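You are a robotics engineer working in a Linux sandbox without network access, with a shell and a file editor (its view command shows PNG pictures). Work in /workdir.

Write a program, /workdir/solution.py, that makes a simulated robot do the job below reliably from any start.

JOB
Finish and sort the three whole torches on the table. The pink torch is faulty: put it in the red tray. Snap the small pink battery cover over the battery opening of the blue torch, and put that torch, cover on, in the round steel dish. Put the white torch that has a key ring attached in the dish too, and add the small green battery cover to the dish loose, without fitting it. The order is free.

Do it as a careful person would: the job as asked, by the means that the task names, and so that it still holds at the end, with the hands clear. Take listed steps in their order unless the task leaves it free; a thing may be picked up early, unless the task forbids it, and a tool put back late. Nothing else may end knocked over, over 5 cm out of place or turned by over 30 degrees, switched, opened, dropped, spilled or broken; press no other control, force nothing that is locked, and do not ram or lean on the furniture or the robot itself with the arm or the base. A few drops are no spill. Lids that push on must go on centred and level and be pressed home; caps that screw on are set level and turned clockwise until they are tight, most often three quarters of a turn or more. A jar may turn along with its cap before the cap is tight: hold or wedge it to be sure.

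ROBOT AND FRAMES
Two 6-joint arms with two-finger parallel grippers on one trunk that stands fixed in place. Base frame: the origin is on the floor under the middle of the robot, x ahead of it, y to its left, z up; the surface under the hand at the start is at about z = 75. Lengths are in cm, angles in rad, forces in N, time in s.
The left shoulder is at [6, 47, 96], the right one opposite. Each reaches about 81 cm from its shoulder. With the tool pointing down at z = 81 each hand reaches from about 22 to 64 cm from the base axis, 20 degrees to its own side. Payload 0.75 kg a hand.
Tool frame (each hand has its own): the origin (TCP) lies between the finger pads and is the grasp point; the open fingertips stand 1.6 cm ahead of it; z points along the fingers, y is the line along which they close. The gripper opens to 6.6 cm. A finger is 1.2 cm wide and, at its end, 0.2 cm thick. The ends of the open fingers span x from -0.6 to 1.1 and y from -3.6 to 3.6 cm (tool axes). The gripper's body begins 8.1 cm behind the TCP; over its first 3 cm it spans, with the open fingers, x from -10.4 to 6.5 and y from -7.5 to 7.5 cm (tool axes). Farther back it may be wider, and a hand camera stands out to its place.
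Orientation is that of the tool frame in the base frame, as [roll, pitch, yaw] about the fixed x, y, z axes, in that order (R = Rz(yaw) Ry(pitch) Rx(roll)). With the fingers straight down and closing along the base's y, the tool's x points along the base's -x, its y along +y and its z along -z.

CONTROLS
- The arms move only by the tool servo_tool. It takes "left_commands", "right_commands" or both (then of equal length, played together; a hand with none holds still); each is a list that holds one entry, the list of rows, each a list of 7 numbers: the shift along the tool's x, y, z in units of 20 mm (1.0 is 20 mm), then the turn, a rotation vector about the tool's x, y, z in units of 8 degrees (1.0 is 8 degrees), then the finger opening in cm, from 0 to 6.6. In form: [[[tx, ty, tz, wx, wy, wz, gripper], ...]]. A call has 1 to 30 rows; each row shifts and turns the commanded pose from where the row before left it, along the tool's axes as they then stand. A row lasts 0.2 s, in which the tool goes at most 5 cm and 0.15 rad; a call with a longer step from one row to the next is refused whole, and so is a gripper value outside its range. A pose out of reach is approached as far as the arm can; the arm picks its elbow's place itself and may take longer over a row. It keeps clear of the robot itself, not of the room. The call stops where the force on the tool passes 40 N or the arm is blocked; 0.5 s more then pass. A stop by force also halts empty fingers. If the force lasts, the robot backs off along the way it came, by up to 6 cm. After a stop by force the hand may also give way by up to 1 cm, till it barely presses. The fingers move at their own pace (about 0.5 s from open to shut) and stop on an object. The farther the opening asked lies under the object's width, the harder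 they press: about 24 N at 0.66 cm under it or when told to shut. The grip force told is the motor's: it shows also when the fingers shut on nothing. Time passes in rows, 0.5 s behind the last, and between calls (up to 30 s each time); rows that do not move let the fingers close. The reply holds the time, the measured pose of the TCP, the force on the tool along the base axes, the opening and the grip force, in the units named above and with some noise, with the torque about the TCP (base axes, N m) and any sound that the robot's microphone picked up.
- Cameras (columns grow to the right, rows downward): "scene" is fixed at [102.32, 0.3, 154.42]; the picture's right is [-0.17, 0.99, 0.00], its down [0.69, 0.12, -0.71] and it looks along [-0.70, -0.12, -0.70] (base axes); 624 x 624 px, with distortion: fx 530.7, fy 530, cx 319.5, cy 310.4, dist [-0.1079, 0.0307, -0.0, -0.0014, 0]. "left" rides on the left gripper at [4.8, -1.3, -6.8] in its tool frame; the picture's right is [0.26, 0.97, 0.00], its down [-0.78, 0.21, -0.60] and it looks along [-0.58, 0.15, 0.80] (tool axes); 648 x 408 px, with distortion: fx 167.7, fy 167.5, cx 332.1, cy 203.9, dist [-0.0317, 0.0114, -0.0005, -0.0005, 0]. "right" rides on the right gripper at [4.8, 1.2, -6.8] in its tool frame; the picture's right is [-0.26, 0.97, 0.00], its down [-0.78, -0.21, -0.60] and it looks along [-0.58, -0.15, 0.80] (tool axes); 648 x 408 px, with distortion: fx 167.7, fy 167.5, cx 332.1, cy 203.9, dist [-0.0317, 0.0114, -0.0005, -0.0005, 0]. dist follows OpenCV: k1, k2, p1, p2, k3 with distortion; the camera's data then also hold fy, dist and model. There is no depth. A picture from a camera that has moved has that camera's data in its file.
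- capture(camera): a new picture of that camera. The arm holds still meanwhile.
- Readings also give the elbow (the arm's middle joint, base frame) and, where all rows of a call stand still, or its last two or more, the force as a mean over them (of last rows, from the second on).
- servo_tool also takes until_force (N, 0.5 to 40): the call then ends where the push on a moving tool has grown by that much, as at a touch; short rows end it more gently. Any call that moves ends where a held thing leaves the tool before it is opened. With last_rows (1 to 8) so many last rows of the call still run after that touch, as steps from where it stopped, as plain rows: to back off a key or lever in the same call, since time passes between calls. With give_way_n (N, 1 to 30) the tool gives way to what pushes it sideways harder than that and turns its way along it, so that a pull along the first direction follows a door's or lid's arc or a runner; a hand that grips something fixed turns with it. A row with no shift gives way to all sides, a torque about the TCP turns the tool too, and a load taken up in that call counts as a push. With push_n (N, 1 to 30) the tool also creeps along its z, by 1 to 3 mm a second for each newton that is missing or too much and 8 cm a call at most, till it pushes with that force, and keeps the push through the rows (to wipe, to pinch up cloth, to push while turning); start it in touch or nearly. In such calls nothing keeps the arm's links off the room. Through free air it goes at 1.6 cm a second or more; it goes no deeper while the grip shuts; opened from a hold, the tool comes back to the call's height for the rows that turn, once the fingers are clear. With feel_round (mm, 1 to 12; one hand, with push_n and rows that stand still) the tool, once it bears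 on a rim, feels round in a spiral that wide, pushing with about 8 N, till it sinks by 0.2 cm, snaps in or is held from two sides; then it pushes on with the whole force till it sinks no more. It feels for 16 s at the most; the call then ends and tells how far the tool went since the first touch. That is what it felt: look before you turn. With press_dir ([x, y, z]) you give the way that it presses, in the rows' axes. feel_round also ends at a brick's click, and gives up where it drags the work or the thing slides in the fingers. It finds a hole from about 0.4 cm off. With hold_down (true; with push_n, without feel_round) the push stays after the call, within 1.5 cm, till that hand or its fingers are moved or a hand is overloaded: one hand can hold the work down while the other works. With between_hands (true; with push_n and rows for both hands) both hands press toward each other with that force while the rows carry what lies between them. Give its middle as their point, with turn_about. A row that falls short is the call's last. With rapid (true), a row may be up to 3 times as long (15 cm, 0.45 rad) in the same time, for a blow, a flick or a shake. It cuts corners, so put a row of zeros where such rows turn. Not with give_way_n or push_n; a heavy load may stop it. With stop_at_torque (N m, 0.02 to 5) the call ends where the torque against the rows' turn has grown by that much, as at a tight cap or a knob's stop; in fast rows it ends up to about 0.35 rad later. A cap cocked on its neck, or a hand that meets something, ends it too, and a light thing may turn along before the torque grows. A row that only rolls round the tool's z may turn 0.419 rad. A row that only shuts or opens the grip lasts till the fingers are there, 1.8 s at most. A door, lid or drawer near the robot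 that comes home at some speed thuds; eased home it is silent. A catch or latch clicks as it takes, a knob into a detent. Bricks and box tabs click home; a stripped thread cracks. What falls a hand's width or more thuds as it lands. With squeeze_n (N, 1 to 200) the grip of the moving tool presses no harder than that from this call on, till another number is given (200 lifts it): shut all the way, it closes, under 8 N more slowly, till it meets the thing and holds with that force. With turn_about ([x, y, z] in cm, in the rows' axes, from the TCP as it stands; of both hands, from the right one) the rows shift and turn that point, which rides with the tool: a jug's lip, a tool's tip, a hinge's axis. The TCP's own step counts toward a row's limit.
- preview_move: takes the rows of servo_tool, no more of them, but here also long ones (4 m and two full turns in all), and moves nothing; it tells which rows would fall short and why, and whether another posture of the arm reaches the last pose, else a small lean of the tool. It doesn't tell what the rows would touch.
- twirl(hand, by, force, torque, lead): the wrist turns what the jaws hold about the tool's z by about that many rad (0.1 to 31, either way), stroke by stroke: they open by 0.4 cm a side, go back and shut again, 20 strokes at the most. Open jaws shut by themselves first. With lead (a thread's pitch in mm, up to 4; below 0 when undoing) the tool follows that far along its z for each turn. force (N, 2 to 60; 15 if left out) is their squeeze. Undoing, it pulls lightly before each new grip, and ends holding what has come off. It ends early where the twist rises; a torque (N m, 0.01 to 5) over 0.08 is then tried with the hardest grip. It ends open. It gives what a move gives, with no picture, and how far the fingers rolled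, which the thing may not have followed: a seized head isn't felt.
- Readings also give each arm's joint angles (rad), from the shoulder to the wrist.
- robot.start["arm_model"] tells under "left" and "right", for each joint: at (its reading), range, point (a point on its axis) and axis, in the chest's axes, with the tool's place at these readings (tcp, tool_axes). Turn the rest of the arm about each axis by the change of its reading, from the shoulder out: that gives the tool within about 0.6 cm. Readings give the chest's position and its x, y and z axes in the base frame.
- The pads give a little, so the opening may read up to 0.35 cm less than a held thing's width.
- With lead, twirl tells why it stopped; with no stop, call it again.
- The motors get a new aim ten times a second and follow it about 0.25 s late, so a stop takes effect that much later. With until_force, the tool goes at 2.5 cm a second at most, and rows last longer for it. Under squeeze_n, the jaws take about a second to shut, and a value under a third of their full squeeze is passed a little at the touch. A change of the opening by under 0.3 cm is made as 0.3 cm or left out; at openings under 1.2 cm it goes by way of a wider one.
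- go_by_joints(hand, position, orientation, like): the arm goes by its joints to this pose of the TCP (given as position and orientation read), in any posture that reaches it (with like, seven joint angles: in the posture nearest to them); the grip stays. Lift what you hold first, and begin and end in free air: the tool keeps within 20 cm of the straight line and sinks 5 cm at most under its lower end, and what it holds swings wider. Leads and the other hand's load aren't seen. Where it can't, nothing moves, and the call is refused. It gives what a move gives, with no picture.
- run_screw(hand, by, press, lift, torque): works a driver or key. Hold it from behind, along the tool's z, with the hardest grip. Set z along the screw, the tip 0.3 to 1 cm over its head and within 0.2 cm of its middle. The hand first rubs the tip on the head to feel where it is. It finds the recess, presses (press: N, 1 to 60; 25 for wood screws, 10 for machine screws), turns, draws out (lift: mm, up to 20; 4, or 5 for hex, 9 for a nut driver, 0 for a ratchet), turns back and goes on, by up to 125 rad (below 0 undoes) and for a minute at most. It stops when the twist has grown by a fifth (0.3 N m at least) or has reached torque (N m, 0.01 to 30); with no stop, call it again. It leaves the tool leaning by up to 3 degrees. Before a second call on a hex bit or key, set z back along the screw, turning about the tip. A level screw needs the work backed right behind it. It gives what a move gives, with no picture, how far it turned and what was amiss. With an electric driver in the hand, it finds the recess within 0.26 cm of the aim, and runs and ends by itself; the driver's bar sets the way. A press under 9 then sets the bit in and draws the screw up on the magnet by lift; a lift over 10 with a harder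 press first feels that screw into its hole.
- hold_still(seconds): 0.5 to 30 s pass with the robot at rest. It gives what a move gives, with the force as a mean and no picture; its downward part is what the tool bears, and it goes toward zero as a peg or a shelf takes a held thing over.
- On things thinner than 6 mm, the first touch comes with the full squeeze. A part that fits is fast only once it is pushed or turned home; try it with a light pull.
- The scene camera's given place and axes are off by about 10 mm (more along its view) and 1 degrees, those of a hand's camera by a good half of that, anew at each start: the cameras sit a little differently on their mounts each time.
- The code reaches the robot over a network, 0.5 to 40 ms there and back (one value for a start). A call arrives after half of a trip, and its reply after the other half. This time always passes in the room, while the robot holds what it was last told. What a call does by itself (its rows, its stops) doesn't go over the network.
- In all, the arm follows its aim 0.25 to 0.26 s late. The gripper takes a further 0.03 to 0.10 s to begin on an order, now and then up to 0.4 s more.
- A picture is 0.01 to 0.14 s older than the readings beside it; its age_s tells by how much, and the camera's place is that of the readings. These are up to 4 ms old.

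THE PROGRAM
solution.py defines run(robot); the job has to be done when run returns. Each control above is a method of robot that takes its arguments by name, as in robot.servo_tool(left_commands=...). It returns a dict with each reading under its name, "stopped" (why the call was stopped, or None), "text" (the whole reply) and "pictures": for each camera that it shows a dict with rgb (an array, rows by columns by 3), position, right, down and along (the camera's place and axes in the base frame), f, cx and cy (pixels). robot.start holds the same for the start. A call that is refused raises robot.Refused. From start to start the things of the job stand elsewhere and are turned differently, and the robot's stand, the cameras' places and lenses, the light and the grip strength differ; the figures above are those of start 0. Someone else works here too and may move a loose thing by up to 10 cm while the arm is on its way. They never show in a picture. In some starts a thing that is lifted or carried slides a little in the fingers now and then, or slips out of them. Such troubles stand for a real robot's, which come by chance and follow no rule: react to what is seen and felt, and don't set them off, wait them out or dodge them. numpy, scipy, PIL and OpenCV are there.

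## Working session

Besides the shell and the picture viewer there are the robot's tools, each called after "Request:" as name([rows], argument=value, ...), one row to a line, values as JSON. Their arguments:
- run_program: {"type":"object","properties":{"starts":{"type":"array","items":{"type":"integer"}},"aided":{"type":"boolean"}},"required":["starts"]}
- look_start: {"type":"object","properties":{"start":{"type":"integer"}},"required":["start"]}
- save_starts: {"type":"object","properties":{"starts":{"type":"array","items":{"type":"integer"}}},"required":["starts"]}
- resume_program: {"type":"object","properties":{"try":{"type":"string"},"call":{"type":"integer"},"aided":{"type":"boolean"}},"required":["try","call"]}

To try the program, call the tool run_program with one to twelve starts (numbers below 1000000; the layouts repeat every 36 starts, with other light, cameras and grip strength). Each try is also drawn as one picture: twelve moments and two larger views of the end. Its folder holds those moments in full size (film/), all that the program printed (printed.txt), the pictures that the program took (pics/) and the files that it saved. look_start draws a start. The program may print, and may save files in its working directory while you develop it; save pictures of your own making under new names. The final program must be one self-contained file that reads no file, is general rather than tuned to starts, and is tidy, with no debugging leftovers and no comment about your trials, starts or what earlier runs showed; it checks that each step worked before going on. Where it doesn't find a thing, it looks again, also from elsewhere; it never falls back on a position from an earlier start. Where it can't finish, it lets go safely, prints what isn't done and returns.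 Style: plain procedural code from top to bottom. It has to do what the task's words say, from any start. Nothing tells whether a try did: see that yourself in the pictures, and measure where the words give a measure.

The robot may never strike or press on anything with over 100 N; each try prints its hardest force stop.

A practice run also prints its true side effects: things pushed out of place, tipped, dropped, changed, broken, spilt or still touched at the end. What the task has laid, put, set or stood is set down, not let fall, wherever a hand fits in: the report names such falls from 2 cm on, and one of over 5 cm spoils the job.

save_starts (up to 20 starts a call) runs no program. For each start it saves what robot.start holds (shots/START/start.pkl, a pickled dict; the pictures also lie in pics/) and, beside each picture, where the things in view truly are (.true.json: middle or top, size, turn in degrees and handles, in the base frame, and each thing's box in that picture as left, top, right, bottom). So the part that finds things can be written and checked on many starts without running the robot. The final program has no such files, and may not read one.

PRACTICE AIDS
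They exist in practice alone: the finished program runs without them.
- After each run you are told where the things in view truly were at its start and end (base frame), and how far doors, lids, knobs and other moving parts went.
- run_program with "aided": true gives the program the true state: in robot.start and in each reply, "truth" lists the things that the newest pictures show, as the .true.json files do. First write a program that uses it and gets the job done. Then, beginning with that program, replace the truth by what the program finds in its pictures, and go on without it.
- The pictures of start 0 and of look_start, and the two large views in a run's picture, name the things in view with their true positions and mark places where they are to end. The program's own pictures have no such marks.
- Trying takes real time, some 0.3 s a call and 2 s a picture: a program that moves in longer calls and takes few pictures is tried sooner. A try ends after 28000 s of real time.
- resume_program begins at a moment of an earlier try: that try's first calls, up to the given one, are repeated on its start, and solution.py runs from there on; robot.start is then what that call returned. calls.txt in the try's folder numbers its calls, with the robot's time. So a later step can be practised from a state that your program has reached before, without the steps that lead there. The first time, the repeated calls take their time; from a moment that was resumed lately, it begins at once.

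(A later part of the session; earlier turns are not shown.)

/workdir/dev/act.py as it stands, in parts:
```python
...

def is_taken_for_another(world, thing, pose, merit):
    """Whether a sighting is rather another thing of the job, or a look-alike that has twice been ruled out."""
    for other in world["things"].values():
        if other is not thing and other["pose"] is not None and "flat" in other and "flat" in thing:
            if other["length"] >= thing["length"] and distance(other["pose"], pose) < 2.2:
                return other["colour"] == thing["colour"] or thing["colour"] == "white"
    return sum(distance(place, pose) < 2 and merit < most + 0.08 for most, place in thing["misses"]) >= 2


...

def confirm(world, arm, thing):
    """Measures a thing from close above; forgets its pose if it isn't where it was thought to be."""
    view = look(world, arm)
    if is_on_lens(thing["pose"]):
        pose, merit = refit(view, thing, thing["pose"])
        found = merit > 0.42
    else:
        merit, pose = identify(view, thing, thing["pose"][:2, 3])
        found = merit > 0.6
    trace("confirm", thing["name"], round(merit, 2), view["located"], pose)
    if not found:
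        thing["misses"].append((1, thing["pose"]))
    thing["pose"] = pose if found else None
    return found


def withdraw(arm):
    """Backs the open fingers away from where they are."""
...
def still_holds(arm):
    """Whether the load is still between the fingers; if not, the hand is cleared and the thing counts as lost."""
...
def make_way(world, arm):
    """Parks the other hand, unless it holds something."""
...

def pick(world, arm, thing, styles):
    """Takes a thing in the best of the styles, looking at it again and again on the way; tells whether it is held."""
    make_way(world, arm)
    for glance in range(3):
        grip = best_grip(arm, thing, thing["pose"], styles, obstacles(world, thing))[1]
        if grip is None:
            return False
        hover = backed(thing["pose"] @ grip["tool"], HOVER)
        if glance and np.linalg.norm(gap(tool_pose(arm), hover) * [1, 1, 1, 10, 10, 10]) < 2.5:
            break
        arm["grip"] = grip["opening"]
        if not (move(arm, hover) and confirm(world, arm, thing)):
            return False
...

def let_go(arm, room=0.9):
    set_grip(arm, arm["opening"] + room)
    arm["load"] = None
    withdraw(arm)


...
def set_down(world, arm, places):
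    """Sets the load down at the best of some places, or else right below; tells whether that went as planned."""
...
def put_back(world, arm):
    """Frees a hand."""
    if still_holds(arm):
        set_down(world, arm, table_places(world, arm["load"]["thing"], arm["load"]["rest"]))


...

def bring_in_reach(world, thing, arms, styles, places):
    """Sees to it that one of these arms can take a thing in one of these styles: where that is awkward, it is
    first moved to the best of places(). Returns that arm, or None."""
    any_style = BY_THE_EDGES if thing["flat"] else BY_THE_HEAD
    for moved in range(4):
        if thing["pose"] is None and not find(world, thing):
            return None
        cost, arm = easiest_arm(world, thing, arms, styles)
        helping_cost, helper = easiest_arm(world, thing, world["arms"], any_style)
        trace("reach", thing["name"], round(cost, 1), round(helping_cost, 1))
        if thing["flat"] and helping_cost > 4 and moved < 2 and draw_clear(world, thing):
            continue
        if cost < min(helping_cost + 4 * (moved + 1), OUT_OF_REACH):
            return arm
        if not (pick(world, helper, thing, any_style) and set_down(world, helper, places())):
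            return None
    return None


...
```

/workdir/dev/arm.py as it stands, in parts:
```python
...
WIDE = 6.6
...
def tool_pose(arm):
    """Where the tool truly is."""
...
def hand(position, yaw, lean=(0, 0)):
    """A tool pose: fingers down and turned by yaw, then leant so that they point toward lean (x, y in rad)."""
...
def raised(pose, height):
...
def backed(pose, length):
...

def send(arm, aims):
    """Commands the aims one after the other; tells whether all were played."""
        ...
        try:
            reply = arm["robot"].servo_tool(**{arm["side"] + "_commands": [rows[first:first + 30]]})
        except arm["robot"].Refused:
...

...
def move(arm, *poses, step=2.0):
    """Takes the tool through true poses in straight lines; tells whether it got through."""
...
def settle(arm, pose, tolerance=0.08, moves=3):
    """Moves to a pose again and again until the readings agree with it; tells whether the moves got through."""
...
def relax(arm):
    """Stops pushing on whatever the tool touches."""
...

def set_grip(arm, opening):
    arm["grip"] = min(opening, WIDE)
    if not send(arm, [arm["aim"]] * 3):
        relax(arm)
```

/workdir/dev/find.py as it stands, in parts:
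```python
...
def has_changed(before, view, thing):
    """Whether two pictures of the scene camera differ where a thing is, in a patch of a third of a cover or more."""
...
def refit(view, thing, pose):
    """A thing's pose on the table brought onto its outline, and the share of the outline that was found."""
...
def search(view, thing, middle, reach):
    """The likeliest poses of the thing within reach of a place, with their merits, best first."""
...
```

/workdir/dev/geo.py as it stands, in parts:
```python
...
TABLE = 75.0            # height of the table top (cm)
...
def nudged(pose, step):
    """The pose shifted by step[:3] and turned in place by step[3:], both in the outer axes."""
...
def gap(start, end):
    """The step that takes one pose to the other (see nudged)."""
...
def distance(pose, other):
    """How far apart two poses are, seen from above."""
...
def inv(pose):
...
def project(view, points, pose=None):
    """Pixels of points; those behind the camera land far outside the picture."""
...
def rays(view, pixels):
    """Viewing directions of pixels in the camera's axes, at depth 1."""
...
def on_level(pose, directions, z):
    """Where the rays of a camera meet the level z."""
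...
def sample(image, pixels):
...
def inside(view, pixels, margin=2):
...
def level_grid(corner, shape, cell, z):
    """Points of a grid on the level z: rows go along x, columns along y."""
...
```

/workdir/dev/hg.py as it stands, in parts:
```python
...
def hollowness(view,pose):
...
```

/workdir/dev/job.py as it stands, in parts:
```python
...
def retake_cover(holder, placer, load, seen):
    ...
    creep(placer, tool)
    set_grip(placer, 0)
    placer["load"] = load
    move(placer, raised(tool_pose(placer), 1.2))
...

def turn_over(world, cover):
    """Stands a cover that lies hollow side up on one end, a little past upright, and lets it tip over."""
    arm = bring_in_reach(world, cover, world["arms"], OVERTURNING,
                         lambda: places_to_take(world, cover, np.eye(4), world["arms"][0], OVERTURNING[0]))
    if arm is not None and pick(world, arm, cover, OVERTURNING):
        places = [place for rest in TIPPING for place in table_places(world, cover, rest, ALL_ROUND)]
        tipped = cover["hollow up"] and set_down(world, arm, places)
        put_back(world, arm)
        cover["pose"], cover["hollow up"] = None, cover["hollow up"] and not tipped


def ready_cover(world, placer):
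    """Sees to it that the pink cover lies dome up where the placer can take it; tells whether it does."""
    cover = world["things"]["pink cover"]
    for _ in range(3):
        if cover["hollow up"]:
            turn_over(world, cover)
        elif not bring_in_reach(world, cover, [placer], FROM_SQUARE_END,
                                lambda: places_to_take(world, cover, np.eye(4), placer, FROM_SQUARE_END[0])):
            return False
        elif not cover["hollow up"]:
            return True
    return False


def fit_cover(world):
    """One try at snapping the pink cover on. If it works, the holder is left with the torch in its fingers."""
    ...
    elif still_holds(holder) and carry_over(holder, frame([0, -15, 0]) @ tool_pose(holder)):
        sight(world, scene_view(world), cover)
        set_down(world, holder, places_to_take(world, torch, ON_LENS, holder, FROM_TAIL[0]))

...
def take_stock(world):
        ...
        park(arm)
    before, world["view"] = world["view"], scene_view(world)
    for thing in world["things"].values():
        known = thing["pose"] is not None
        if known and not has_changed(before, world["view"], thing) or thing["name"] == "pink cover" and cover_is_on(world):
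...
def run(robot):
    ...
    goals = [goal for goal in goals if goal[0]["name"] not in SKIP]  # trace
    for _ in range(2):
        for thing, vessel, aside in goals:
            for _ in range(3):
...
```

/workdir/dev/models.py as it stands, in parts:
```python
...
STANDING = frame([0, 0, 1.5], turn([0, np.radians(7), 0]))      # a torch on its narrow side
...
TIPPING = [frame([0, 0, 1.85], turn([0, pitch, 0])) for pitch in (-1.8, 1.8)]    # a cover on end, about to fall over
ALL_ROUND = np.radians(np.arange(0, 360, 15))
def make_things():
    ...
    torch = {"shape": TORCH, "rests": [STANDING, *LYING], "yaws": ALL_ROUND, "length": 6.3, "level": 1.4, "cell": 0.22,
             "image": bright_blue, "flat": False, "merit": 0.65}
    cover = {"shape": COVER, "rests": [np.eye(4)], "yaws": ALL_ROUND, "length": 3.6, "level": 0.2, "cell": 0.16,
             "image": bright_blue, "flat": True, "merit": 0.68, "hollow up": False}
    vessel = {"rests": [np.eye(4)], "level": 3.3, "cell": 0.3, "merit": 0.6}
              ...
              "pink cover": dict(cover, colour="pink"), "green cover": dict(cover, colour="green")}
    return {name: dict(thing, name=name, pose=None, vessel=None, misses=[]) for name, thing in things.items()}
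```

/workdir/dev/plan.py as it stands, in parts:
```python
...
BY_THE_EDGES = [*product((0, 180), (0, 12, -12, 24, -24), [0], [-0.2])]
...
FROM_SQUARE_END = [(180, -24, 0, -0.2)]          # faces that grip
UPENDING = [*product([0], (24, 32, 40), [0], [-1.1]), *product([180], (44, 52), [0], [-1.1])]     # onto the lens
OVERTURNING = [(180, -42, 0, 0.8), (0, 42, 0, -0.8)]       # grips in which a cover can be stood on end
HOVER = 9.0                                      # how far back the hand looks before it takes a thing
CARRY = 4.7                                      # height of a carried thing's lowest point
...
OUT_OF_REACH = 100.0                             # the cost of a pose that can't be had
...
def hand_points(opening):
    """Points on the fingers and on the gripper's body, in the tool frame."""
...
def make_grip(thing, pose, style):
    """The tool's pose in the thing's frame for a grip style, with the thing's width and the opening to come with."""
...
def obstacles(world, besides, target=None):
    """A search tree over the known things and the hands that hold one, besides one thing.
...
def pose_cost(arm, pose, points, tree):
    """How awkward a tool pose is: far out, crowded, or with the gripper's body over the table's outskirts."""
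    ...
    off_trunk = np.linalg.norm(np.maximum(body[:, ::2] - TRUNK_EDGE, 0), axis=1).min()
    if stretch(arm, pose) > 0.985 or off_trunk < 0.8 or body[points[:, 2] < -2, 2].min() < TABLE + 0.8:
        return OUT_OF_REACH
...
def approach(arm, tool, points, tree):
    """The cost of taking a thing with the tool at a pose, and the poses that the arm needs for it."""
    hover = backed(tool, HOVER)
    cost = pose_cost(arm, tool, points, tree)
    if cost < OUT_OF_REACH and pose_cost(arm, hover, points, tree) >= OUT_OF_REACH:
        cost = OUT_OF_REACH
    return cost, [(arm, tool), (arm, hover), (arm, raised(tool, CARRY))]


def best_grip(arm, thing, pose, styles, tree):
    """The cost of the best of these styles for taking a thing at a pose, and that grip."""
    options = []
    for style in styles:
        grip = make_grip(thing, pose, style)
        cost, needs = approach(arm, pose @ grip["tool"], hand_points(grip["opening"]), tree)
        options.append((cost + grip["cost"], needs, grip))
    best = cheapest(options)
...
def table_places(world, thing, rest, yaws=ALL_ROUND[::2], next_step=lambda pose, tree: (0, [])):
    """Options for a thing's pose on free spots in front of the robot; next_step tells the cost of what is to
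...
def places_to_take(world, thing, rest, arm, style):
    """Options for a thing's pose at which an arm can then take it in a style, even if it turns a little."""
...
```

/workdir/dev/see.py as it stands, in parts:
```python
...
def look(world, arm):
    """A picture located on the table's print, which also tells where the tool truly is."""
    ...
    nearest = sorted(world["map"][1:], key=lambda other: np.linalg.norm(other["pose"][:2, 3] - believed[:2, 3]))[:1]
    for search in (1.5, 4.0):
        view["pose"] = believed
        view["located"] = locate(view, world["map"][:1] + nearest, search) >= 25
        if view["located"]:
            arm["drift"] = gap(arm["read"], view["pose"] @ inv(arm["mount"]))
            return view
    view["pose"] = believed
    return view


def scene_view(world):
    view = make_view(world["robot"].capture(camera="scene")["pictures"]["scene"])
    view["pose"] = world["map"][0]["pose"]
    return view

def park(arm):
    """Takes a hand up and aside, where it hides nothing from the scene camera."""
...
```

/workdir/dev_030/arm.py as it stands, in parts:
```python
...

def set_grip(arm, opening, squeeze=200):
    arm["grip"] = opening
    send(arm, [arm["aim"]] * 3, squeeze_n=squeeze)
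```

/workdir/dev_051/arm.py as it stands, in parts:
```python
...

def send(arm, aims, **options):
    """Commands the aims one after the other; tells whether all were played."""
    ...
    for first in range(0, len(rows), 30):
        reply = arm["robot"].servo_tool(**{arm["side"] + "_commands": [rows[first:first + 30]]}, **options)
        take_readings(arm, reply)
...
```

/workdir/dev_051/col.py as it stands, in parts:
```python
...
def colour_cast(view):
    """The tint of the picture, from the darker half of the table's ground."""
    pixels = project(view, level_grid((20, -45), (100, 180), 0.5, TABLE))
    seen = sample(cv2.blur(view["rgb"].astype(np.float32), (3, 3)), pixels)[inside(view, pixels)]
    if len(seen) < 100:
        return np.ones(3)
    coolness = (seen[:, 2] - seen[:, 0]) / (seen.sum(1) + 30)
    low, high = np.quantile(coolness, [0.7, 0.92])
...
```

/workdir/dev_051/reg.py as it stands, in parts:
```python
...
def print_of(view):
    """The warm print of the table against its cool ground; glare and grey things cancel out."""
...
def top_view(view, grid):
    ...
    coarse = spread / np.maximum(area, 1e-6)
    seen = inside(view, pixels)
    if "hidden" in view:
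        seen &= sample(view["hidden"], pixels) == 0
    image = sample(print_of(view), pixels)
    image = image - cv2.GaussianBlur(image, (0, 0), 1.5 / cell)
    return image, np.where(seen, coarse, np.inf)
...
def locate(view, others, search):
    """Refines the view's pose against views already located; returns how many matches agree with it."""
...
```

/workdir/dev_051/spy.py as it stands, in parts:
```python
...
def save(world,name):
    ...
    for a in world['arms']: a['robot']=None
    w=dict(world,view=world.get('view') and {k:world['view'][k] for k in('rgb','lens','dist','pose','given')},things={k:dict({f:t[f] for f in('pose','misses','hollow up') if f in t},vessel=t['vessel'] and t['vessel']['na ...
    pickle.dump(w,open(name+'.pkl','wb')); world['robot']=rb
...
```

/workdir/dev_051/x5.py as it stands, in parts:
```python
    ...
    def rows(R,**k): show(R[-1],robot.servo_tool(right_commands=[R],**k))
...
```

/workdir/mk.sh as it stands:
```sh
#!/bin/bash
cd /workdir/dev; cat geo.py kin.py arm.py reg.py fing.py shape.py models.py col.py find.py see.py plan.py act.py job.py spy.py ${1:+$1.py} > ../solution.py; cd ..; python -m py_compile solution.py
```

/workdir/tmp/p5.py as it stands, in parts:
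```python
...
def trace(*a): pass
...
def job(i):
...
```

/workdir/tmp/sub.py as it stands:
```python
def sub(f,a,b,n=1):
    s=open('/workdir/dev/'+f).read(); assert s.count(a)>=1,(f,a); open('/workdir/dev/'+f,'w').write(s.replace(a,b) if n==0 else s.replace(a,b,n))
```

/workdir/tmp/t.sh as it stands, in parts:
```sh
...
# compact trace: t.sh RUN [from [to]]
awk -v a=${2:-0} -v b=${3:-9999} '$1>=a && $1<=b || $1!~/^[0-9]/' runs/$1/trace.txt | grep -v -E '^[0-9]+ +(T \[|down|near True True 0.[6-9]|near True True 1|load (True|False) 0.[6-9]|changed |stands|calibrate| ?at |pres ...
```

```bash
cd /workdir; cp -r dev dev_064; cat > tmp/ed.py <<'EOF'
from sub import sub
sub('col.py','''    """The tint of the picture, from the darker half of the table's ground."""
    pixels = project(view, level_grid((20, -45), (100, 180), 0.5, TABLE))
    seen = sample(cv2.blur(view["rgb"].astype(np.float32), (3, 3)), pixels)[inside(view, pixels)]
    if len(seen) < 100:
        return np.ones(3)
''','''    """The tint of the picture, from the table's ground. A hand's camera sees it clear only above the fingers."""
    rgb = cv2.blur(view["rgb"].astype(np.float32), (3, 3))[:None if view.get("fixed") else 140]
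    pixels = np.mgrid[:rgb.shape[0]:4, :rgb.shape[1]:4].reshape(2, -1)
    x, y, _ = on_level(view["pose"], rays(view, pixels[::-1].T), TABLE).T
    seen = rgb[tuple(pixels)][(x > 20) & (x < 70) & (np.abs(y) < 45)]
    if len(seen) < 100:
        return np.ones(3)
''')
sub('see.py','''    for search in (1.5, 4.0):
        view["pose"] = believed
        view["located"] = locate(view, world["map"][:1] + nearest, search) >= 25
        if view["located"]:
            arm["drift"] = gap(arm["read"], view["pose"] @ inv(arm["mount"]))
            return view
    view["pose"] = believed
    return view
''','''    fits = [(25, believed)]
    for reach in (1.5, 4.5):
        view["pose"] = believed
        fits.append((locate(view, world["map"][:1] + nearest, reach), view["pose"]))
        if fits[-1][0] > 90:
            break
    view["pose"] = max(fits, key=lambda fit: fit[0])[1]
    view["located"] = [fit[0] for fit in fits[1:]]  # trace
    arm["drift"] = gap(arm["read"], view["pose"] @ inv(arm["mount"]))
    return view
''')
sub('see.py','''    view["pose"] = world["map"][0]["pose"]
    return view''','''    return dict(view, pose=world["map"][0]["pose"], fixed=True)''')
sub('reg.py','''    if "hidden" in view:
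        seen &= sample(view["hidden"], pixels) == 0
''','')
sub('reg.py','''    seen = inside(view, pixels)
    image = sample(print_of(view), pixels)
    image = image - cv2.GaussianBlur(image, (0, 0), 1.5 / cell)
    return image, np.where(seen, coarse, np.inf)''','''    image = sample(print_of(view), pixels)
    return image - cv2.GaussianBlur(image, (0, 0), 1.5 / cell), np.where(inside(view, pixels), coarse, np.inf)''')
sub('arm.py','''def send(arm, aims):''','''def send(arm, aims, **options):''')
sub('arm.py','''[rows[first:first + 30]]})''','''[rows[first:first + 30]]}, **options)''')
sub('arm.py','''def set_grip(arm, opening):
    arm["grip"] = min(opening, WIDE)
    if not send(arm, [arm["aim"]] * 3):
        relax(arm)''','''def set_grip(arm, opening, squeeze=200):
    arm["grip"] = min(opening, WIDE)
    if not send(arm, [arm["aim"]] * (3 if squeeze > 8 else 8), squeeze_n=squeeze):
        relax(arm)''')
sub('models.py','''"image": bright_blue, "flat": False, "merit": 0.65}''','''"image": bright_blue, "flat": False, "merit": 0.65, "squeeze": 200}''')
sub('models.py','''"flat": True, "merit": 0.68, "hollow up": False}''','''"flat": True, "merit": 0.68, "squeeze": 5, "hollow up": False}''')
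sub('models.py','''    return {name: dict(thing, name=name, pose=None, vessel=None, misses=[]) for name, thing in things.items()}''',
'''    return {name: dict(thing, name=name, pose=None, origin=None, vessel=None, misses=[], fumbles=[])
            for name, thing in things.items()}''')
sub('plan.py','''OVERTURNING = [(180, -42, 0, 0.8), (0, 42, 0, -0.8)] ''','''OVERTURNING = [(180, -40, 0, 0.8), (0, 40, 0, -0.8)] ''')
sub('plan.py','''    hover = backed(tool, HOVER)
    cost = pose_cost(arm, tool, points, tree)
    if cost < OUT_OF_REACH and pose_cost(arm, hover, points, tree) >= OUT_OF_REACH:
        cost = OUT_OF_REACH
    return cost, [(arm, tool), (arm, hover), (arm, raised(tool, CARRY))]''','''    cost = 0
    for back in (0, HOVER / 2, HOVER):
        cost = max(cost, pose_cost(arm, backed(tool, back), points, tree)) if cost < OUT_OF_REACH else cost
    return cost, [(arm, tool), (arm, backed(tool, HOVER)), (arm, raised(tool, CARRY))]''')
sub('plan.py','''off_trunk < 0.8 or''','''off_trunk < 1.2 or''')
sub('plan.py','''    """The cost of the best of these styles for taking a thing at a pose, and that grip."""''','''    """The cost of the best of these styles for taking a thing, and that grip. One that was fumbled counts against it."""''')
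sub('plan.py','''def best_grip(arm, thing, pose, styles, tree):''','''def best_grip(arm, thing, styles, tree):''')
sub('plan.py','''        grip = make_grip(thing, pose, style)
        cost, needs = approach(arm, pose @ grip["tool"], hand_points(grip["opening"]), tree)
        options.append((cost + grip["cost"], needs, grip))''','''        grip = make_grip(thing, thing["pose"], style)
        cost, needs = approach(arm, thing["pose"] @ grip["tool"], hand_points(grip["opening"]), tree)
        options.append((cost + grip["cost"] + 2.5 * thing["fumbles"].count((arm["side"], style)), needs, grip))''')
sub('act.py','best_grip(arm, thing, thing["pose"], styles,','best_grip(arm, thing, styles,',0)

s=open('/workdir/dev/act.py').read()
a=s.index('def is_taken_for_another'); b=s.index('def confirm')
s=s[:a]+'''def is_look_alike(world, view, thing, pose, merit):
    """Whether a sighting is rather another thing of the job, something that lay there while the thing was
    known to be elsewhere, or something that has twice been ruled out."""
    for other in world["things"].values():
        if other is not thing and other["pose"] is not None and "flat" in other and "flat" in thing:
            if other["length"] >= thing["length"] and distance(other["pose"], pose) < 2.2:
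                return other["colour"] == thing["colour"] or thing["colour"] == "white"
    if view.get("fixed") and thing["origin"] is not None and distance(thing["origin"], pose) > 4:
        if not has_changed(world["first view"], view, dict(thing, pose=pose)):
            return True
    return sum(distance(place, pose) < 2 and merit < most + 0.08 for most, place in thing["misses"]) >= 2


def sight(world, view, thing, middle=(46, -3), reach=(29, 47), leeway=0.0):
    """Takes the thing's pose from a picture; tells whether it was there."""
    found = search(view, thing, middle, reach)
    trace("  sight", thing["name"], *[(round(merit, 2), pose if k == 0 else pose[:2, 3]) for k, (merit, pose) in enumerate(found)])
    for merit, pose in found:
        if merit > thing["merit"] - leeway and not is_look_alike(world, view, thing, pose, merit):
            thing["pose"] = pose
            thing["misses"] += 2 * [other for other in found if other[0] < merit - 0.08]
            return True
    return False


def find(world, thing):
    """Looks for a thing all over the table: with the scene camera, then with the hands from several places.
    For a cover, which a vessel's rim can half hide, a poor sighting will do in the end."""
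    free, glimpses = [arm for arm in world["arms"] if not arm["load"]], []
    for arm in free:
        park(arm)
    if sight(world, scene_view(world), thing):
        return True
    for arm in free:
        side = 1 if arm["side"] == "left" else -1
        for x, y in ((30, 26), (48, 22), (48, 4), (30, 6)):
            move(arm, hand([x, y * side, 98], -0.5 * side))
            glimpses.append((look(world, arm), thing, (x + 6, (y - 3) * side), 17))
            if sight(world, *glimpses[-1]):
                park(arm)
                return True
        park(arm)
    if thing.get("flat") and any(sight(world, *glimpse, leeway=0.1) for glimpse in glimpses):
        return True
    thing["pose"], thing["misses"] = None, [miss for miss in thing["misses"] if miss[0] < 1]
    return False


'''+s[b:]
a=s.index('def pick('); b=s.index('def let_go')
s=s[:a]+'''def come_close(world, arm, thing, styles):
    """Brings the open fingers to just short of a thing in the best of the styles, looking at it again and again
    on the way. Returns that grip, or None."""
    make_way(world, arm)
    for glance in range(3):
        grip = best_grip(arm, thing, styles, obstacles(world, thing))[1]
        if grip is None:
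            return None
        arm["grip"], hover = grip["opening"], backed(thing["pose"] @ grip["tool"], HOVER)
        if glance and np.linalg.norm(gap(tool_pose(arm), hover) * [1, 1, 1, 10, 10, 10]) < 2.5:
            break
        if not move(arm, hover):
            return fumble(arm, thing, grip)
        if not confirm(world, arm, thing):
            return None
    trace("pick", arm["side"], thing["name"], str(grip["style"]), round(grip["width"], 2))
    for back, least in ((3.5, 0.4), (0.9 if thing["flat"] else 0.4, 0.2)):
        through = settle(arm, backed(thing["pose"] @ grip["tool"], back), moves=2)
        view = look(world, arm)
        pose, share = refit(view, thing, thing["pose"])
        trace(" near", through, view["located"], round(share, 2), pose)
        pose = pose if share > 0.45 else thing["pose"]
        if not through or share < least or distance(pose, thing["pose"]) > 0.8:
            return fumble(arm, thing, grip)
        thing["pose"] = pose
    if thing["flat"]:
        thing["hollow up"] = hollowness(view, thing["pose"]) > 0.12
        trace(" hollow", round(hollowness(view, thing["pose"]), 3))
    return grip


def fumble(arm, thing, grip):
    """Gives up a grip that went wrong; the thing has to be looked for anew."""
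    thing["pose"] = None
    thing["fumbles"].append((arm["side"], grip["style"]))
    set_grip(arm, grip["opening"])
    withdraw(arm)


def take_hold(arm, thing, grip):
    """Goes the last bit and shuts the fingers, which squares the thing up between them. For a cover the
    fingertips bear on the table, so as to get below its curve. Tells whether the thing is held."""
    tool = thing["pose"] @ grip["tool"]
    if thing["flat"]:
        through = settle(arm, raised(tool, 0.4), moves=2) and move(arm, raised(tool, -0.45))
    else:
        through = settle(arm, tool, 0.1)
    trace(" at", gap(tool_pose(arm), tool), arm["force"])
    slip = gap(inv(grip["tool"]), inv(tool_pose(arm)) @ thing["pose"]) * [1, 0, 1, 0, 1, 0]
    if through:
        set_grip(arm, 0, thing["squeeze"])
    trace(" shut", arm["opening"], round(grip["width"], 2), slip)
    if not through or abs(arm["opening"] + 0.15 - grip["width"]) > 0.15 + 0.25 * grip["width"]:
        fumble(arm, thing, grip)
        return False
    arm["load"] = dict(grip, thing=thing, pose=nudged(inv(grip["tool"]), slip), source=thing["pose"])
    thing["fumbles"], thing["origin"] = [], thing["pose"] if thing["origin"] is None else thing["origin"]
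    return True


def pick(world, arm, thing, styles):
    grip = come_close(world, arm, thing, styles)
    return grip is not None and take_hold(arm, thing, grip)


'''+s[b:]
open('/workdir/dev/act.py','w').write(s)
sub('act.py','''    """Frees a hand."""
    if still_holds(arm):
        set_down(world, arm, table_places(world, arm["load"]["thing"], arm["load"]["rest"]))''','''    """Frees a hand, if possible where it took its load."""
    if still_holds(arm):
        load = arm["load"]
        set_down(world, arm, [(-5, [], load["source"])] + table_places(world, load["thing"], load["rest"]))''')
sub('job.py','''    set_grip(placer, 0)
    placer["load"] = load''','''    set_grip(placer, 0, load["thing"]["squeeze"])
    placer["load"] = load''')
s=open('/workdir/dev/job.py').read()
a=s.index('def turn_over'); b=s.index('def fit_cover')
s=s[:a]+'''def turn_over(world, cover):
    """Stands a cover that lies hollow side up on one end, a little past upright, and lets it tip over."""
    arm = bring_in_reach(world, cover, world["arms"], OVERTURNING,
                         lambda: places_to_take(world, cover, np.eye(4), world["arms"][0], OVERTURNING[0]))
    if arm is not None and pick(world, arm, cover, OVERTURNING):
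        set_down(world, arm, [place for rest in TIPPING for place in table_places(world, cover, rest, ALL_ROUND)])
        cover["pose"] = None


def ready_cover(world, placer):
    """Sees to it that the pink cover lies dome up where the placer can take it; tells whether it does."""
    cover = world["things"]["pink cover"]
    for _ in range(4):
        arm = bring_in_reach(world, cover, world["arms"], BY_THE_EDGES, list)
        if arm is None:
            return False
        if come_close(world, arm, cover, BY_THE_EDGES):
            withdraw(arm)
            if not cover["hollow up"]:
                return bool(bring_in_reach(world, cover, [placer], FROM_SQUARE_END,
                                           lambda: places_to_take(world, cover, np.eye(4), placer, FROM_SQUARE_END[0])))
            turn_over(world, cover)
    return False


'''+s[b:]
open('/workdir/dev/job.py','w').write(s)
sub('job.py','''        sight(world, scene_view(world), cover)
''','''        if cover["pose"] is None:
            sight(world, scene_view(world), cover)
''')
sub('job.py','''    before, world["view"] = world["view"], scene_view(world)
''','''    before, world["view"] = world["view"], scene_view(world)
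    world.setdefault("first view", world["view"])
''')
sub('job.py','''    for _ in range(2):
        for thing, vessel''','''    for _ in range(3):
        for thing, vessel''')
sub('spy.py',"""w=dict(world,view=world.get('view') and {k:world['view'][k] for k in('rgb','lens','dist','pose','given')},things={k:dict({f:t[f] for f in('pose','misses','hollow up') if f in t}""","""w=dict(world,**{v:{k:world[v][k] for k in('rgb','lens','dist','pose','given','fixed')} for v in('view','first view')},things={k:dict({f:t[f] for f in('pose','misses','hollow up','origin','fumbles') if f in t}""")
EOF
python tmp/ed.py; sed -i "s/near True True 0.\[6-9\]|near True True 1|load (True|False) 0.\[6-9\]/near True \\\\[[0-9, ]*\\\\] (0.[6-9]|1)|load \\\\[[0-9, ]*\\\\] (0.[6-9]|1)/" tmp/t.sh; cat tmp/t.sh; ./mk.sh; cat tmp/p5.py | head -50
```

```text
#!/bin/bash
# compact trace: t.sh RUN [from [to]]
awk -v a=${2:-0} -v b=${3:-9999} '$1>=a && $1<=b || $1!~/^[0-9]/' runs/$1/trace.txt | grep -v -E '^[0-9]+ +(T \[|down|near True \[[0-9, ]*\] (0.[6-9]|1)|load \[[0-9, ]*\] (0.[6-9]|1)|changed |stands|calibrate| ?at |press|cover (0.[5-9]|1.0)|sight [a-z]+( [a-z]+)?$)' | sed 's/(the readings.*//; s/; the commanded.*//' | cut -c1-${W:-130}
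import sys; sys.path.insert(0,'dev')
from util import *
use('geo','kin','arm','reg','fing','shape','models','col','find','see','plan','act','job')
N={'pink torch':'pink','blue torch':'blue','white torch':'white','pink cover':'pc','green cover':'gc','dish':'dish','tray':'tray'}
def trace(*a): pass
def P(p): return None if p is None else '(%.0f,%.0f,%.0f)'%(*p[:2,3],np.degrees(heading(p) if not is_on_lens(p) else np.arctan2(p[1,2],p[0,2])))
def grab(w,arm,th,styles):
    c,g=best_grip(arm,th,th['pose'],styles,obstacles(w,th))
    arm['load']=dict(g,thing=th,pose=inv(g['tool'])); arm['read']=th['pose']@g['tool']; arm['opening']=g['width']-.15
    return '%s%.1f[%d,%d,%d]'%(arm['side'][0],c,g['style'][0],*g['style'][1:3])
def job(i):
    class R: start=load_start(i)
    w={'arms':[make_arm(R,s,[]) for s in('left','right')],'things':make_things()}; T=truth(i); o=str(i); t0=time.time(); L,Rr=w['arms']
    for n in N:
        if N[n] not in T: continue
        t=T[N[n]]; th=w['things'][n]; th['pose']=on_table(*t['centre'][:2],np.radians(t['yaw']))@th['rests'][2 if n=='white torch' else 0]
    for n,v,aside in(('pink torch','tray',0),('green cover','dish',0),('white torch','dish',1.8)):
        th=w['things'][n]; ve=w['things'][v]
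        if th['pose'] is None: continue
        d=[np.linalg.norm(ve['pose'][:2,3]-a['chain']['points'][0,:2]) for a in w['arms']]; arms=[a for a,x in zip(w['arms'],d) if x<=max(min(d),65)]
        st=BY_THE_EDGES if th['flat'] else BY_THE_HEAD
        c,arm=easiest_arm(w,th,arms,st)
        if c<100: o+=' '+n[0]+':'+grab(w,arm,th,st)+('' if place_in_vessel(w,arm,ve,aside) is not None else 'NOPLACE'); arm['load']=None
        else: o+=' '+n[0]+':RELAY'
        th['pose']=None
    b=w['things']['blue torch']; o+=' |'
    for k in range(4):
        if is_lying(b['pose']) or easiest_arm(w,b,[Rr],FROM_TAIL)[0]>4:
            c,arm=easiest_arm(w,b,w['arms'],UPENDING); hc,h=easiest_arm(w,b,w['arms'],BY_THE_HEAD)
            if c>=min(hc+4,100):
                if hc>=100: o+=' STUCK'; break
                o+=' lay '+grab(w,h,b,BY_THE_HEAD); p=place_on_table(w,h,places_to_take(w,b,rest_of(b,b['pose']),Rr,FROM_TAIL[0])); h['load']=None; o+=str(P(p))
                if p is None: break
                s=i%2*2-1; b['pose']=on_table(*p[:2,3],heading(p))@frame([0,-2.4*s,0])@LYING[int(s<0)]
            else:
                o+=' up '+grab(w,arm,b,UPENDING); p=place_on_table(w,arm,places_to_take(w,b,ON_LENS,Rr,FROM_TAIL[0])); arm['load']=None; o+=str(P(p))
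                if p is None: break
                b['pose']=p
        else:
            o+=' tail '+grab(w,Rr,b,FROM_TAIL); p=place_on_table(w,Rr,work_places(w)); o+=str(P(p))
            if p is not None: Rr['read']=p@Rr['load']['tool']; o+=' dish' if place_in_vessel(w,Rr,w['things']['dish'],-2) is not None else ' NODISH'
            break
    return o+' %.0fs'%(time.time()-t0)
import multiprocessing as mp
with mp.Pool(os.cpu_count()) as p: print(*p.map(job,range(36)),sep='\n')
```

```bash
cd /workdir; cat > tmp/ed.py <<'EOF'
from sub import sub
sub('job.py','''                return True
            put_back(world, holder)
''','''                return True
            set_down(world, holder, table_places(world, torch, STANDING))
''')
sub('job.py','BY_THE_EDGES, list)','BY_THE_EDGES)')
sub('act.py','def bring_in_reach(world, thing, arms, styles, places):','def bring_in_reach(world, thing, arms, styles, places=list):')
EOF
python tmp/ed.py; ./mk.sh; sed -i "s/best_grip(arm,th,th\['pose'\],styles/best_grip(arm,th,styles/" tmp/p5.py; time python tmp/p5.py
```

```text
0 p:l0.2[0,0,0] g:r2.2[0,24,0] w:r1.8[0,0,21] | lay l0.3[180,0,0](30,8,105) up r0.6[0,24,0](40,0,-90) tail r1.1[0,40,0](30,-2,90) dish 5s
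1 p:l0.8[0,-30,0] g:r0.3[180,0,0] w:r1.0[0,15,15] | up r0.7[0,24,0](28,-4,-60) tail r1.1[0,40,0](32,-8,90) dish 4s
2 p:l0.6[180,15,8] g:r0.2[0,0,0] w:r1.8[0,0,21] | lay l0.3[0,0,0](32,0,105) up r0.8[0,24,0](40,-2,-90) tail r1.1[0,40,0](32,-2,90) dish 7s
3 p:l0.3[0,15,0] g:r0.4[180,0,0] w:r3.3[0,15,26] | up r2.3[0,24,0](32,-2,-60) tail r1.1[0,40,0](32,-2,90) dish 5s
4 p:l0.1[180,0,0] g:r2.7[180,0,0] w:r1.8[0,0,21] | up r0.6[0,24,0](32,-2,-60) tail r1.1[0,40,0](32,-2,90) dish 5s
5 p:l1.4[180,-30,15] g:r0.2[180,-12,0] w:r0.3[0,0,8] | up l1.8[0,24,0](40,-4,180) tail r1.1[0,40,0](40,4,105) dish 4s
6 p:l0.7[0,30,0] g:r0.2[0,0,0] w:r1.0[0,15,15] | lay l0.4[180,0,0](36,10,75) up r0.5[0,24,0](40,-2,-90) tail r1.1[0,40,0](32,-8,90) dish 7s
7 p:l0.7[180,15,8] g:r0.2[0,0,0] w:r0.4[0,0,8] | lay r0.3[180,0,0](40,-4,-15) up r0.7[0,24,0](38,4,-165) tail r1.1[0,40,0](40,6,105) dish 5s
8 p:l0.3[0,0,0] g:r0.3[180,0,0] w:r0.4[0,0,8] | lay l0.5[180,-15,0](36,12,75) up l0.5[0,24,0](40,2,-75) tail r1.1[0,40,0](30,-14,105) dish 5s
9 p:l0.1[0,0,0] g:r0.2[0,12,0] w:r1.4[0,0,15] | tail r1.3[0,40,0](32,-4,90) dish 2s
10 p:l0.1[180,0,0] g:r0.4[0,12,0] w:r1.8[0,0,21] | up l0.8[0,24,0](40,2,-165) tail r1.1[0,40,0](32,-12,90) dish 4s
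11 p:l0.9[180,30,8] g:r0.1[0,0,0] w:r3.3[0,15,26] | up r0.7[0,24,0](32,-2,-60) tail r1.1[0,40,0](32,-2,90) dish 5s
12 p:l0.5[0,-15,0] g:r0.4[180,-12,0] w:r3.3[0,15,26] | up r0.8[0,24,0](32,-2,-60) tail r1.1[0,40,0](32,-2,90) dish 5s
13 p:l1.4[180,15,15] g:r0.5[180,-12,0] w:r1.0[0,15,15] | lay r0.3[0,0,0](28,-4,135) up r0.8[0,24,0](34,6,-165) tail r1.2[0,40,0](32,-8,90) dish 8s
14 p:l3.1[180,30,-21] g:r0.6[180,24,0] w:r1.4[0,0,15] | lay r0.3[180,0,0](30,-2,120) up r0.8[0,24,0](40,-2,-90) tail r1.1[0,40,0](32,-4,90) dish 7s
15 p:l0.4[0,-15,0] g:r2.7[180,0,0] w:r1.0[0,15,15] | tail r1.3[0,40,0](32,-8,90) dish 2s
16 p:l0.3[180,0,0] g:r0.2[180,0,0] w:r1.8[0,0,21] | up l0.8[0,24,0](40,-4,180) tail r1.1[0,40,0](32,-2,90) dish 5s
17 p:l0.8[0,-30,0] g:r0.2[180,0,0] w:r3.3[0,15,26] | up r0.8[0,24,0](32,-2,-60) tail r1.1[0,40,0](32,-2,90) dish 5s
18 p:l0.5[180,-15,8] g:r0.3[0,0,0] w:r0.4[0,0,8] | tail r1.2[0,40,0](32,-4,90) dish 2s
19 p:l0.3[0,0,0] g:r0.2[180,0,0] w:r5.2[0,0,38] | up l3.2[0,24,0](40,-10,165) tail r1.1[0,40,0](32,-2,90) dish 5s
20 p:l0.4[180,15,0] g:r2.3[0,24,0] w:r1.8[0,0,21] | up l0.8[0,24,0](40,2,-165) tail r1.1[0,40,0](32,-2,90) dish 4s
21 p:l0.5[180,0,8] g:r1.9[0,-24,0] w:r1.8[0,0,21] | lay l0.6[180,15,0](30,4,105) up r0.8[0,24,0](36,0,-165) tail r1.1[0,40,0](32,-2,90) dish 8s
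22 p:l2.6[0,15,-26] g:r0.3[0,0,0] w:r1.0[0,15,15] | up r3.1[0,24,0](28,-4,-60) tail r1.1[0,40,0](32,-8,90) dish 4s
23 p:l1.1[180,30,0] g:r0.1[180,0,0] w:r1.4[0,0,15] | up l1.3[0,24,0](40,-4,180) tail r1.1[0,40,0](32,-4,90) dish 4s
24 p:l1.4[180,30,8] g:r0.5[0,12,0] w:r0.7[0,0,8] | up l0.8[0,24,0](40,-4,180) tail r1.1[0,40,0](30,0,90) dish 4s
25 p:l0.9[180,30,8] g:r0.4[0,0,0] w:r0.4[0,0,8] | lay r0.4[0,0,0](30,-4,120) up r0.8[0,24,0](36,0,-165) tail r1.1[0,40,0](32,-4,90) dish 7s
26 p:l0.7[0,-30,0] g:r0.3[0,0,0] w:r3.3[0,15,26] | lay l0.4[0,0,0](30,6,105) up r0.7[0,24,0](40,-2,-90) tail r1.1[0,40,0](32,-2,90) dish 8s
27 p:l3.6[0,-30,-26] g:r0.4[180,0,0] w:r3.3[0,15,26] | up r1.1[0,24,0](32,-2,-60) tail r1.1[0,40,0](32,-2,90) dish 5s
28 p:l0.4[180,15,0] g:r0.3[0,0,0] w:r1.4[0,0,15] | up r0.6[0,24,0](32,-4,-60) tail r1.0[0,40,0](32,-4,90) dish 4s
29 p:l0.4[0,0,0] g:r0.4[180,0,0] w:r0.3[0,0,8] | tail r1.1[0,40,0](32,-10,90) dish 2s
30 p:l1.2[180,15,15] g:r0.3[0,0,0] w:r1.8[0,0,21] | lay l4.2[180,30,-21](40,8,75) lay l0.6[0,-15,8](30,2,120) up r0.8[0,24,0](40,-2,-90) tail r1.1[0,40,0](32,-2,90) dish 8s
31 p:l1.0[180,30,8] g:r0.3[180,-12,0] w:r0.3[0,0,8] | lay r0.5[180,-15,0](34,-8,120) up r0.8[0,24,0](38,-2,-165) tail r1.1[0,40,0](32,-10,90) dish 6s
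32 p:l0.3[0,-15,0] g:r0.1[0,0,0] w:r1.0[0,15,15] | up r1.8[0,24,0](28,-10,-60) tail r1.0[0,40,0](32,-10,90) dish 3s
33 p:l2.1[0,-15,-21] g:r0.4[0,0,0] w:r0.4[0,0,8] | lay l0.6[0,0,8](38,8,75) up r0.6[0,24,0](36,0,-165) tail r1.1[0,40,0](32,-4,90) dish 6s
34 p:l2.1[180,30,15] g:r0.3[180,0,0] w:r3.3[0,15,26] | lay r0.5[180,0,0](32,-2,120) up r0.8[0,24,0](40,-2,-90) tail r1.1[0,40,0](32,-6,90) dish 6s
35 p:l0.4[180,0,8] g:r0.2[180,0,0] w:r1.8[0,0,21] | lay l0.4[0,0,0](32,0,105) up r0.8[0,24,0](36,0,-165) tail r1.1[0,40,0](32,-2,90) dish 7s
real	1m41.647s
user	3m2.604s
sys	0m0.365s
```

```bash
cd /workdir; cat > tmp/ed.py <<'EOF'
from sub import sub
sub('plan.py','''UPENDING = [*product([0], (24, 32, 40), [0], [-1.1]), *product([180], (44, 52), [0], [-1.1])]     # onto the lens''','''UPENDING = [*product([0], (24, 32, 40), [0], [-1.1])]      # grips in which a torch can be stood on its lens''')
EOF
python tmp/ed.py; cat dev/only.py; cat > dev/flip.py <<'EOF'
SKIP=('pink torch','green cover','white torch')
_ready=ready_cover; FL=[]
def ready_cover(world,placer):
    if not FL:
        FL.append(1); turn_over(world,world['things']['pink cover']); trace('FLIPPED')
    return _ready(world,placer)
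EOF
./mk.sh flip
```

```text
SKIP=("pink torch","green cover","white torch")
```

Request:
run_program(starts=[18,16])

```text
start 18: the program ran to its end; ended at 575 s after 293 calls; force stops 0; side effects: none; picture: runs/065_start18/film.png
truly, at the start (base frame, cm): torch middle [44.8, -0.1, 76.5], turned -176.0 degrees; red reject tray middle [33.2, 16.8, 76.7], turned -111.0 degrees; covered torch middle [24.0, -10.8, 76.5], turned 133.0 degrees; steel parts dish middle [46.3, -21.2, 76.7], turned -115.0 degrees; battery cover middle [28.4, -38.7, 75.2], turned 177.0 degrees; torch middle [59.9, -27.9, 76.2], turned -69.0 degrees; battery cover middle [30.0, 5.0, 75.2], turned 90.0 degrees; mating upper half middle [52.0, 8.8, 75.7], turned 41.0 degrees; lower shell middle [53.5, 4.9, 75.7], turned 71.0 degrees; light module middle [53.4, -1.1, 75.7], turned -131.0 degrees; light module middle [53.1, -7.0, 75.5], turned -96.0 degrees; mating upper half middle [58.0, 4.3, 75.7], turned -166.0 degrees; light module middle [56.6, -2.7, 75.7], turned -106.0 degrees; mating upper half middle [59.1, 1.3, 75.9], turned 112.0 degrees; mating upper half middle [59.9, 8.5, 75.5], turned 161.0 degrees; light module middle [57.3, -5.5, 75.7], turned 59.0 degrees
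truly, at the end (base frame, cm): torch middle [44.8, -0.1, 76.5], turned -176.0 degrees; red reject tray middle [33.2, 16.8, 76.7], turned -111.0 degrees; covered torch middle [45.8, -20.7, 76.6], turned 48.0 degrees; steel parts dish middle [46.3, -21.2, 76.7], turned -115.0 degrees; battery cover middle [28.4, -38.7, 75.2], turned 177.0 degrees; torch middle [59.9, -27.9, 76.2], turned -69.0 degrees; press lever middle [48.9, 46.2, 100.2], turned to -0.0 degrees (shut 0.0, open 100.0); press ram middle [54.0, 42.0, 91.0], slid to -0.0 (shut 0.0, open 5.2); battery cover middle [43.9, -20.2, 76.1], turned 48.0 degrees; hair tie middle [61.7, -41.2, 81.1], turned 90.0 degrees; index card middle [46.0, -62.0, 75.1], turned 90.0 degrees; tuck box lid middle [62.0, -42.0, 80.4], turned to -0.0 degrees (shut 0.0, open 150.0); microfibre cloth middle [24.8, -71.3, 75.3], its own corners [[35.6, -81.5, 75.3], [35.1, -61.1, 75.3], [14.5, -61.5, 75.3], [15.0, -81.9, 75.4]], 100% lying open; tuck box middle [61.7, -42.0, 77.7], turned 90.0 degrees; mating upper half middle [52.0, 8.8, 75.7], turned 41.0 degrees
truly, parts that move: press lever turns from 0 (shut) to 100 (open) degrees: -0 at the start, -0 to -0 on the way, -0 at the end; press ram slides from 0 (shut) to 52 (open) mm: -0 at the start, -0 to -0 on the way, -0 at the end; tuck box lid turns from 0 (shut) to 150 (open) degrees: -0 at the start, -0 to -0 on the way, -0 at the end; screwdriver run key slides from 0 (shut) to 2 (open) mm: -0 at the start, -0 to -0 on the way, -0 at the end; screwdriver direction slider slides from 0 (shut) to 7 (open) mm: 0 at the start, 0 to 0 on the way, 0 at the end; module switch slides from 0 (shut) to 0 (open) mm: -0 at the start, -0 to -0 on the way, -0 at the end; torch button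 slides from 0 (shut) to 1 (open) mm: -0 at the start, -0 to -0 on the way, -0 at the end

start 16: the program ran to its end; ended at 2159 s after 839 calls; force stops 0; side effects: none; picture: runs/065_start16/film.png
truly, at the start (base frame, cm): torch middle [46.9, 17.9, 76.5], turned 156.0 degrees; red reject tray middle [28.9, 29.7, 76.7], turned -144.0 degrees; covered torch middle [29.1, -7.4, 76.5], turned -95.0 degrees; steel parts dish middle [49.9, -19.4, 76.7], turned 115.0 degrees; battery cover middle [28.5, -15.9, 75.2], turned 111.0 degrees; torch middle [64.9, -22.9, 76.2], turned -69.0 degrees; battery cover middle [35.0, 10.0, 75.2], turned 90.0 degrees; mating upper half middle [57.0, 13.8, 75.7], turned 41.0 degrees; lower shell middle [58.5, 9.9, 75.7], turned 71.0 degrees; light module middle [58.4, 3.9, 75.7], turned -131.0 degrees; mating upper half middle [63.0, 9.4, 75.7], turned -166.0 degrees; mating upper half middle [64.9, 13.5, 75.5], turned 161.0 degrees; light module middle [58.1, -1.9, 75.5], turned -96.0 degrees; light module middle [61.6, 2.3, 75.7], turned -106.0 degrees; mating upper half middle [64.1, 6.4, 75.9], turned 112.0 degrees; mating upper half middle [67.3, 7.9, 77.3], turned 121.0 degrees
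truly, at the end (base frame, cm): torch middle [48.3, 22.0, 76.6], turned 160.0 degrees; red reject tray middle [28.9, 29.7, 76.7], turned -144.0 degrees; covered torch middle [29.1, -7.4, 76.5], turned -95.0 degrees; steel parts dish middle [49.9, -19.4, 76.7], turned 115.0 degrees; battery cover middle [28.5, -15.9, 75.2], turned 111.0 degrees; torch middle [64.9, -22.9, 76.2], turned -69.0 degrees; press lever middle [53.9, 51.2, 100.2], turned to -0.0 degrees (shut 0.0, open 100.0); press ram middle [59.0, 47.0, 91.0], slid to -0.0 (shut 0.0, open 5.2); microfibre cloth middle [29.8, -66.3, 75.3], its own corners [[40.7, -76.5, 75.3], [40.2, -56.0, 75.3], [19.6, -56.5, 75.3], [20.1, -76.9, 75.4]], 100% lying open; index card middle [51.0, -57.0, 75.1], turned 90.0 degrees; battery cover middle [39.8, -8.2, 75.2], turned -67.0 degrees; screw jar middle [46.0, 66.0, 78.0], turned 90.0 degrees; hair tie middle [66.7, -36.2, 81.1], turned 90.0 degrees; tuck box lid middle [67.0, -37.0, 80.4], turned to -0.0 degrees (shut 0.0, open 150.0); mating upper half middle [57.0, 13.8, 75.7], turned 41.0 degrees
truly, parts that move: press lever turns from 0 (shut) to 100 (open) degrees: -0 at the start, -0 to -0 on the way, -0 at the end; press ram slides from 0 (shut) to 52 (open) mm: -0 at the start, -0 to -0 on the way, -0 at the end; screwdriver direction slider slides from 0 (shut) to 7 (open) mm: 0 at the start, 0 to 0 on the way, 0 at the end; tuck box lid turns from 0 (shut) to 150 (open) degrees: -0 at the start, -0 to -0 on the way, -0 at the end; torch button slides from 0 (shut) to 1 (open) mm: -0 at the start, -0 to -0 on the way, -0 at the end; module switch slides from 0 (shut) to 0 (open) mm: -0 at the start, -0 to -0 on the way, -0 at the end
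Not done: the pink cover is not on the blue torch.
Not done: the blue torch is not in the dish.
```

```bash
cd /workdir; tmp/t.sh 065_start18 27 | grep -v "sight" | head -70
```

```text
27 reach pink cover 1.3 0.3
30 confirm pink cover 0.95 [188] <[30.22  4.81 74.99] [ 0.  1. 91.]>
30 pick right pink cover (0, 40, 0, -0.8) 1.27
36  hollow 0.0
40  shut 1.05 1.27 [-0.12 -0.   -0.19  0.   -0.3  -0.  ]
40 set down pink cover <[32.   -2.   76.85] [180.  77. 135.]>
43  load [49, 46] 0.57 [-0.35  0.04  0.08  0.   -0.1   0.1 ]
45  load [0, 0] 0.45 [-0.29  0.03  0.09 -0.   -0.8   0.3 ]
50 FLIPPED
53 reach pink cover 0.5 0.5
56 confirm pink cover 0.95 [198] <[33.42 -2.86 75.01] [ -0.  -0. 135.]>
56 pick right pink cover (180, 0, 0, -0.2) 1.27
62  hollow 0.413
63 reach pink cover 8.5 0.5
65 confirm pink cover 0.94 [200] <[33.4  -2.87 75.01] [ -0.  -0. 135.]>
65 pick right pink cover (180, 0, 0, -0.2) 1.27
71  hollow 0.428
75  shut 1.17 1.27 [-0.03  0.   -0.22 -0.    0.    0.  ]
75 set down pink cover <[ 36. -12.  75.] [  0.   0. 105.]>
88 reach pink cover 1.2 0.1
93 confirm pink cover 0.85 [219] <[ 36.28 -12.21  75.02] [  0.   2. 106.]>
93 reach pink cover 0.1 0.1
98 confirm pink cover 0.96 [144] <[ 36.24 -11.88  75.02] [ -0.  -1. 106.]>
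98 pick right pink cover (180, 0, 0, -0.2) 1.27
104  hollow 0.303
105 reach pink cover 1.2 0.1
110 confirm pink cover 0.82 [216] <[ 36.31 -12.24  75.01] [  0.   2. 107.]>
110 reach pink cover 0.1 0.1
115 confirm pink cover 0.95 [147] <[ 36.22 -11.89  75.01] [ -0.  -0. 106.]>
115 pick right pink cover (180, 0, 0, -0.2) 1.27
121  hollow 0.329
122 reach pink cover 8.5 0.1
124 confirm pink cover 0.96 [147] <[ 36.24 -11.88  75.01] [ -0.  -0. 106.]>
124 pick right pink cover (180, 0, 0, -0.2) 1.27
130  hollow 0.368
134  shut 1.14 1.27 [ 0.05  0.   -0.18 -0.    0.3   0.  ]
134 set down pink cover <[ 36. -12.  75.] [  0.   0. 105.]>
144 reach pink cover 1.2 0.1
149 confirm pink cover 0.84 [217] <[ 36.31 -12.04  75.01] [  0.  -1. -76.]>
149 pick left pink cover (0, 40, 0, -0.8) 1.27
155  hollow 0.24
159  shut 1.08 1.27 [-0.23 -0.   -0.14  0.   -0.6  -0.  ]
159 set down pink cover <[30.   -4.   76.85] [-180.   77. -135.]>
162  load [78, 75] 0.15 [-0.32  0.02 -0.01 -0.    0.3   0.  ]
166  load [0, 0] 0.16 [-0.11  0.01 -0.04 -0.    0.5  -0.  ]
175 reach pink cover 0.5 0.5
178 confirm pink cover 0.89 [266] <[31.16 -2.52 74.98] [ 0.  1. 54.]>
178 pick right pink cover (180, 0, 0, -0.2) 1.27
184  hollow 0.0
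185 reach pink cover 0.8 0.5
187 confirm blue torch 0.89 [176] <[ 24.36 -10.93  76.49] [  1.   7. 133.]>
187 pick right blue torch (0, 40, 0, -1.1) 2.36
195  shut 2.16 2.36 [ 0.03  0.   -0.03 -0.   -0.2  -0.  ]
196  window 0.5089461
208 confirm pink cover 0.94 [157] <[31.13 -2.54 74.99] [-0. -0. 55.]>
208 pick left pink cover (180, -24, 0, -0.2) 1.27
214  hollow 0.015
218  shut 1.17 1.27 [ 0.01  0.   -0.09 -0.   -0.2  -0.  ]
220 STATE ahead
274 !! heard: snap
278 put in blue torch <[ 46.53 -23.72  79.08] [174. -25.  46.]>
293 SORTED blue torch True True
293 real time 315
```

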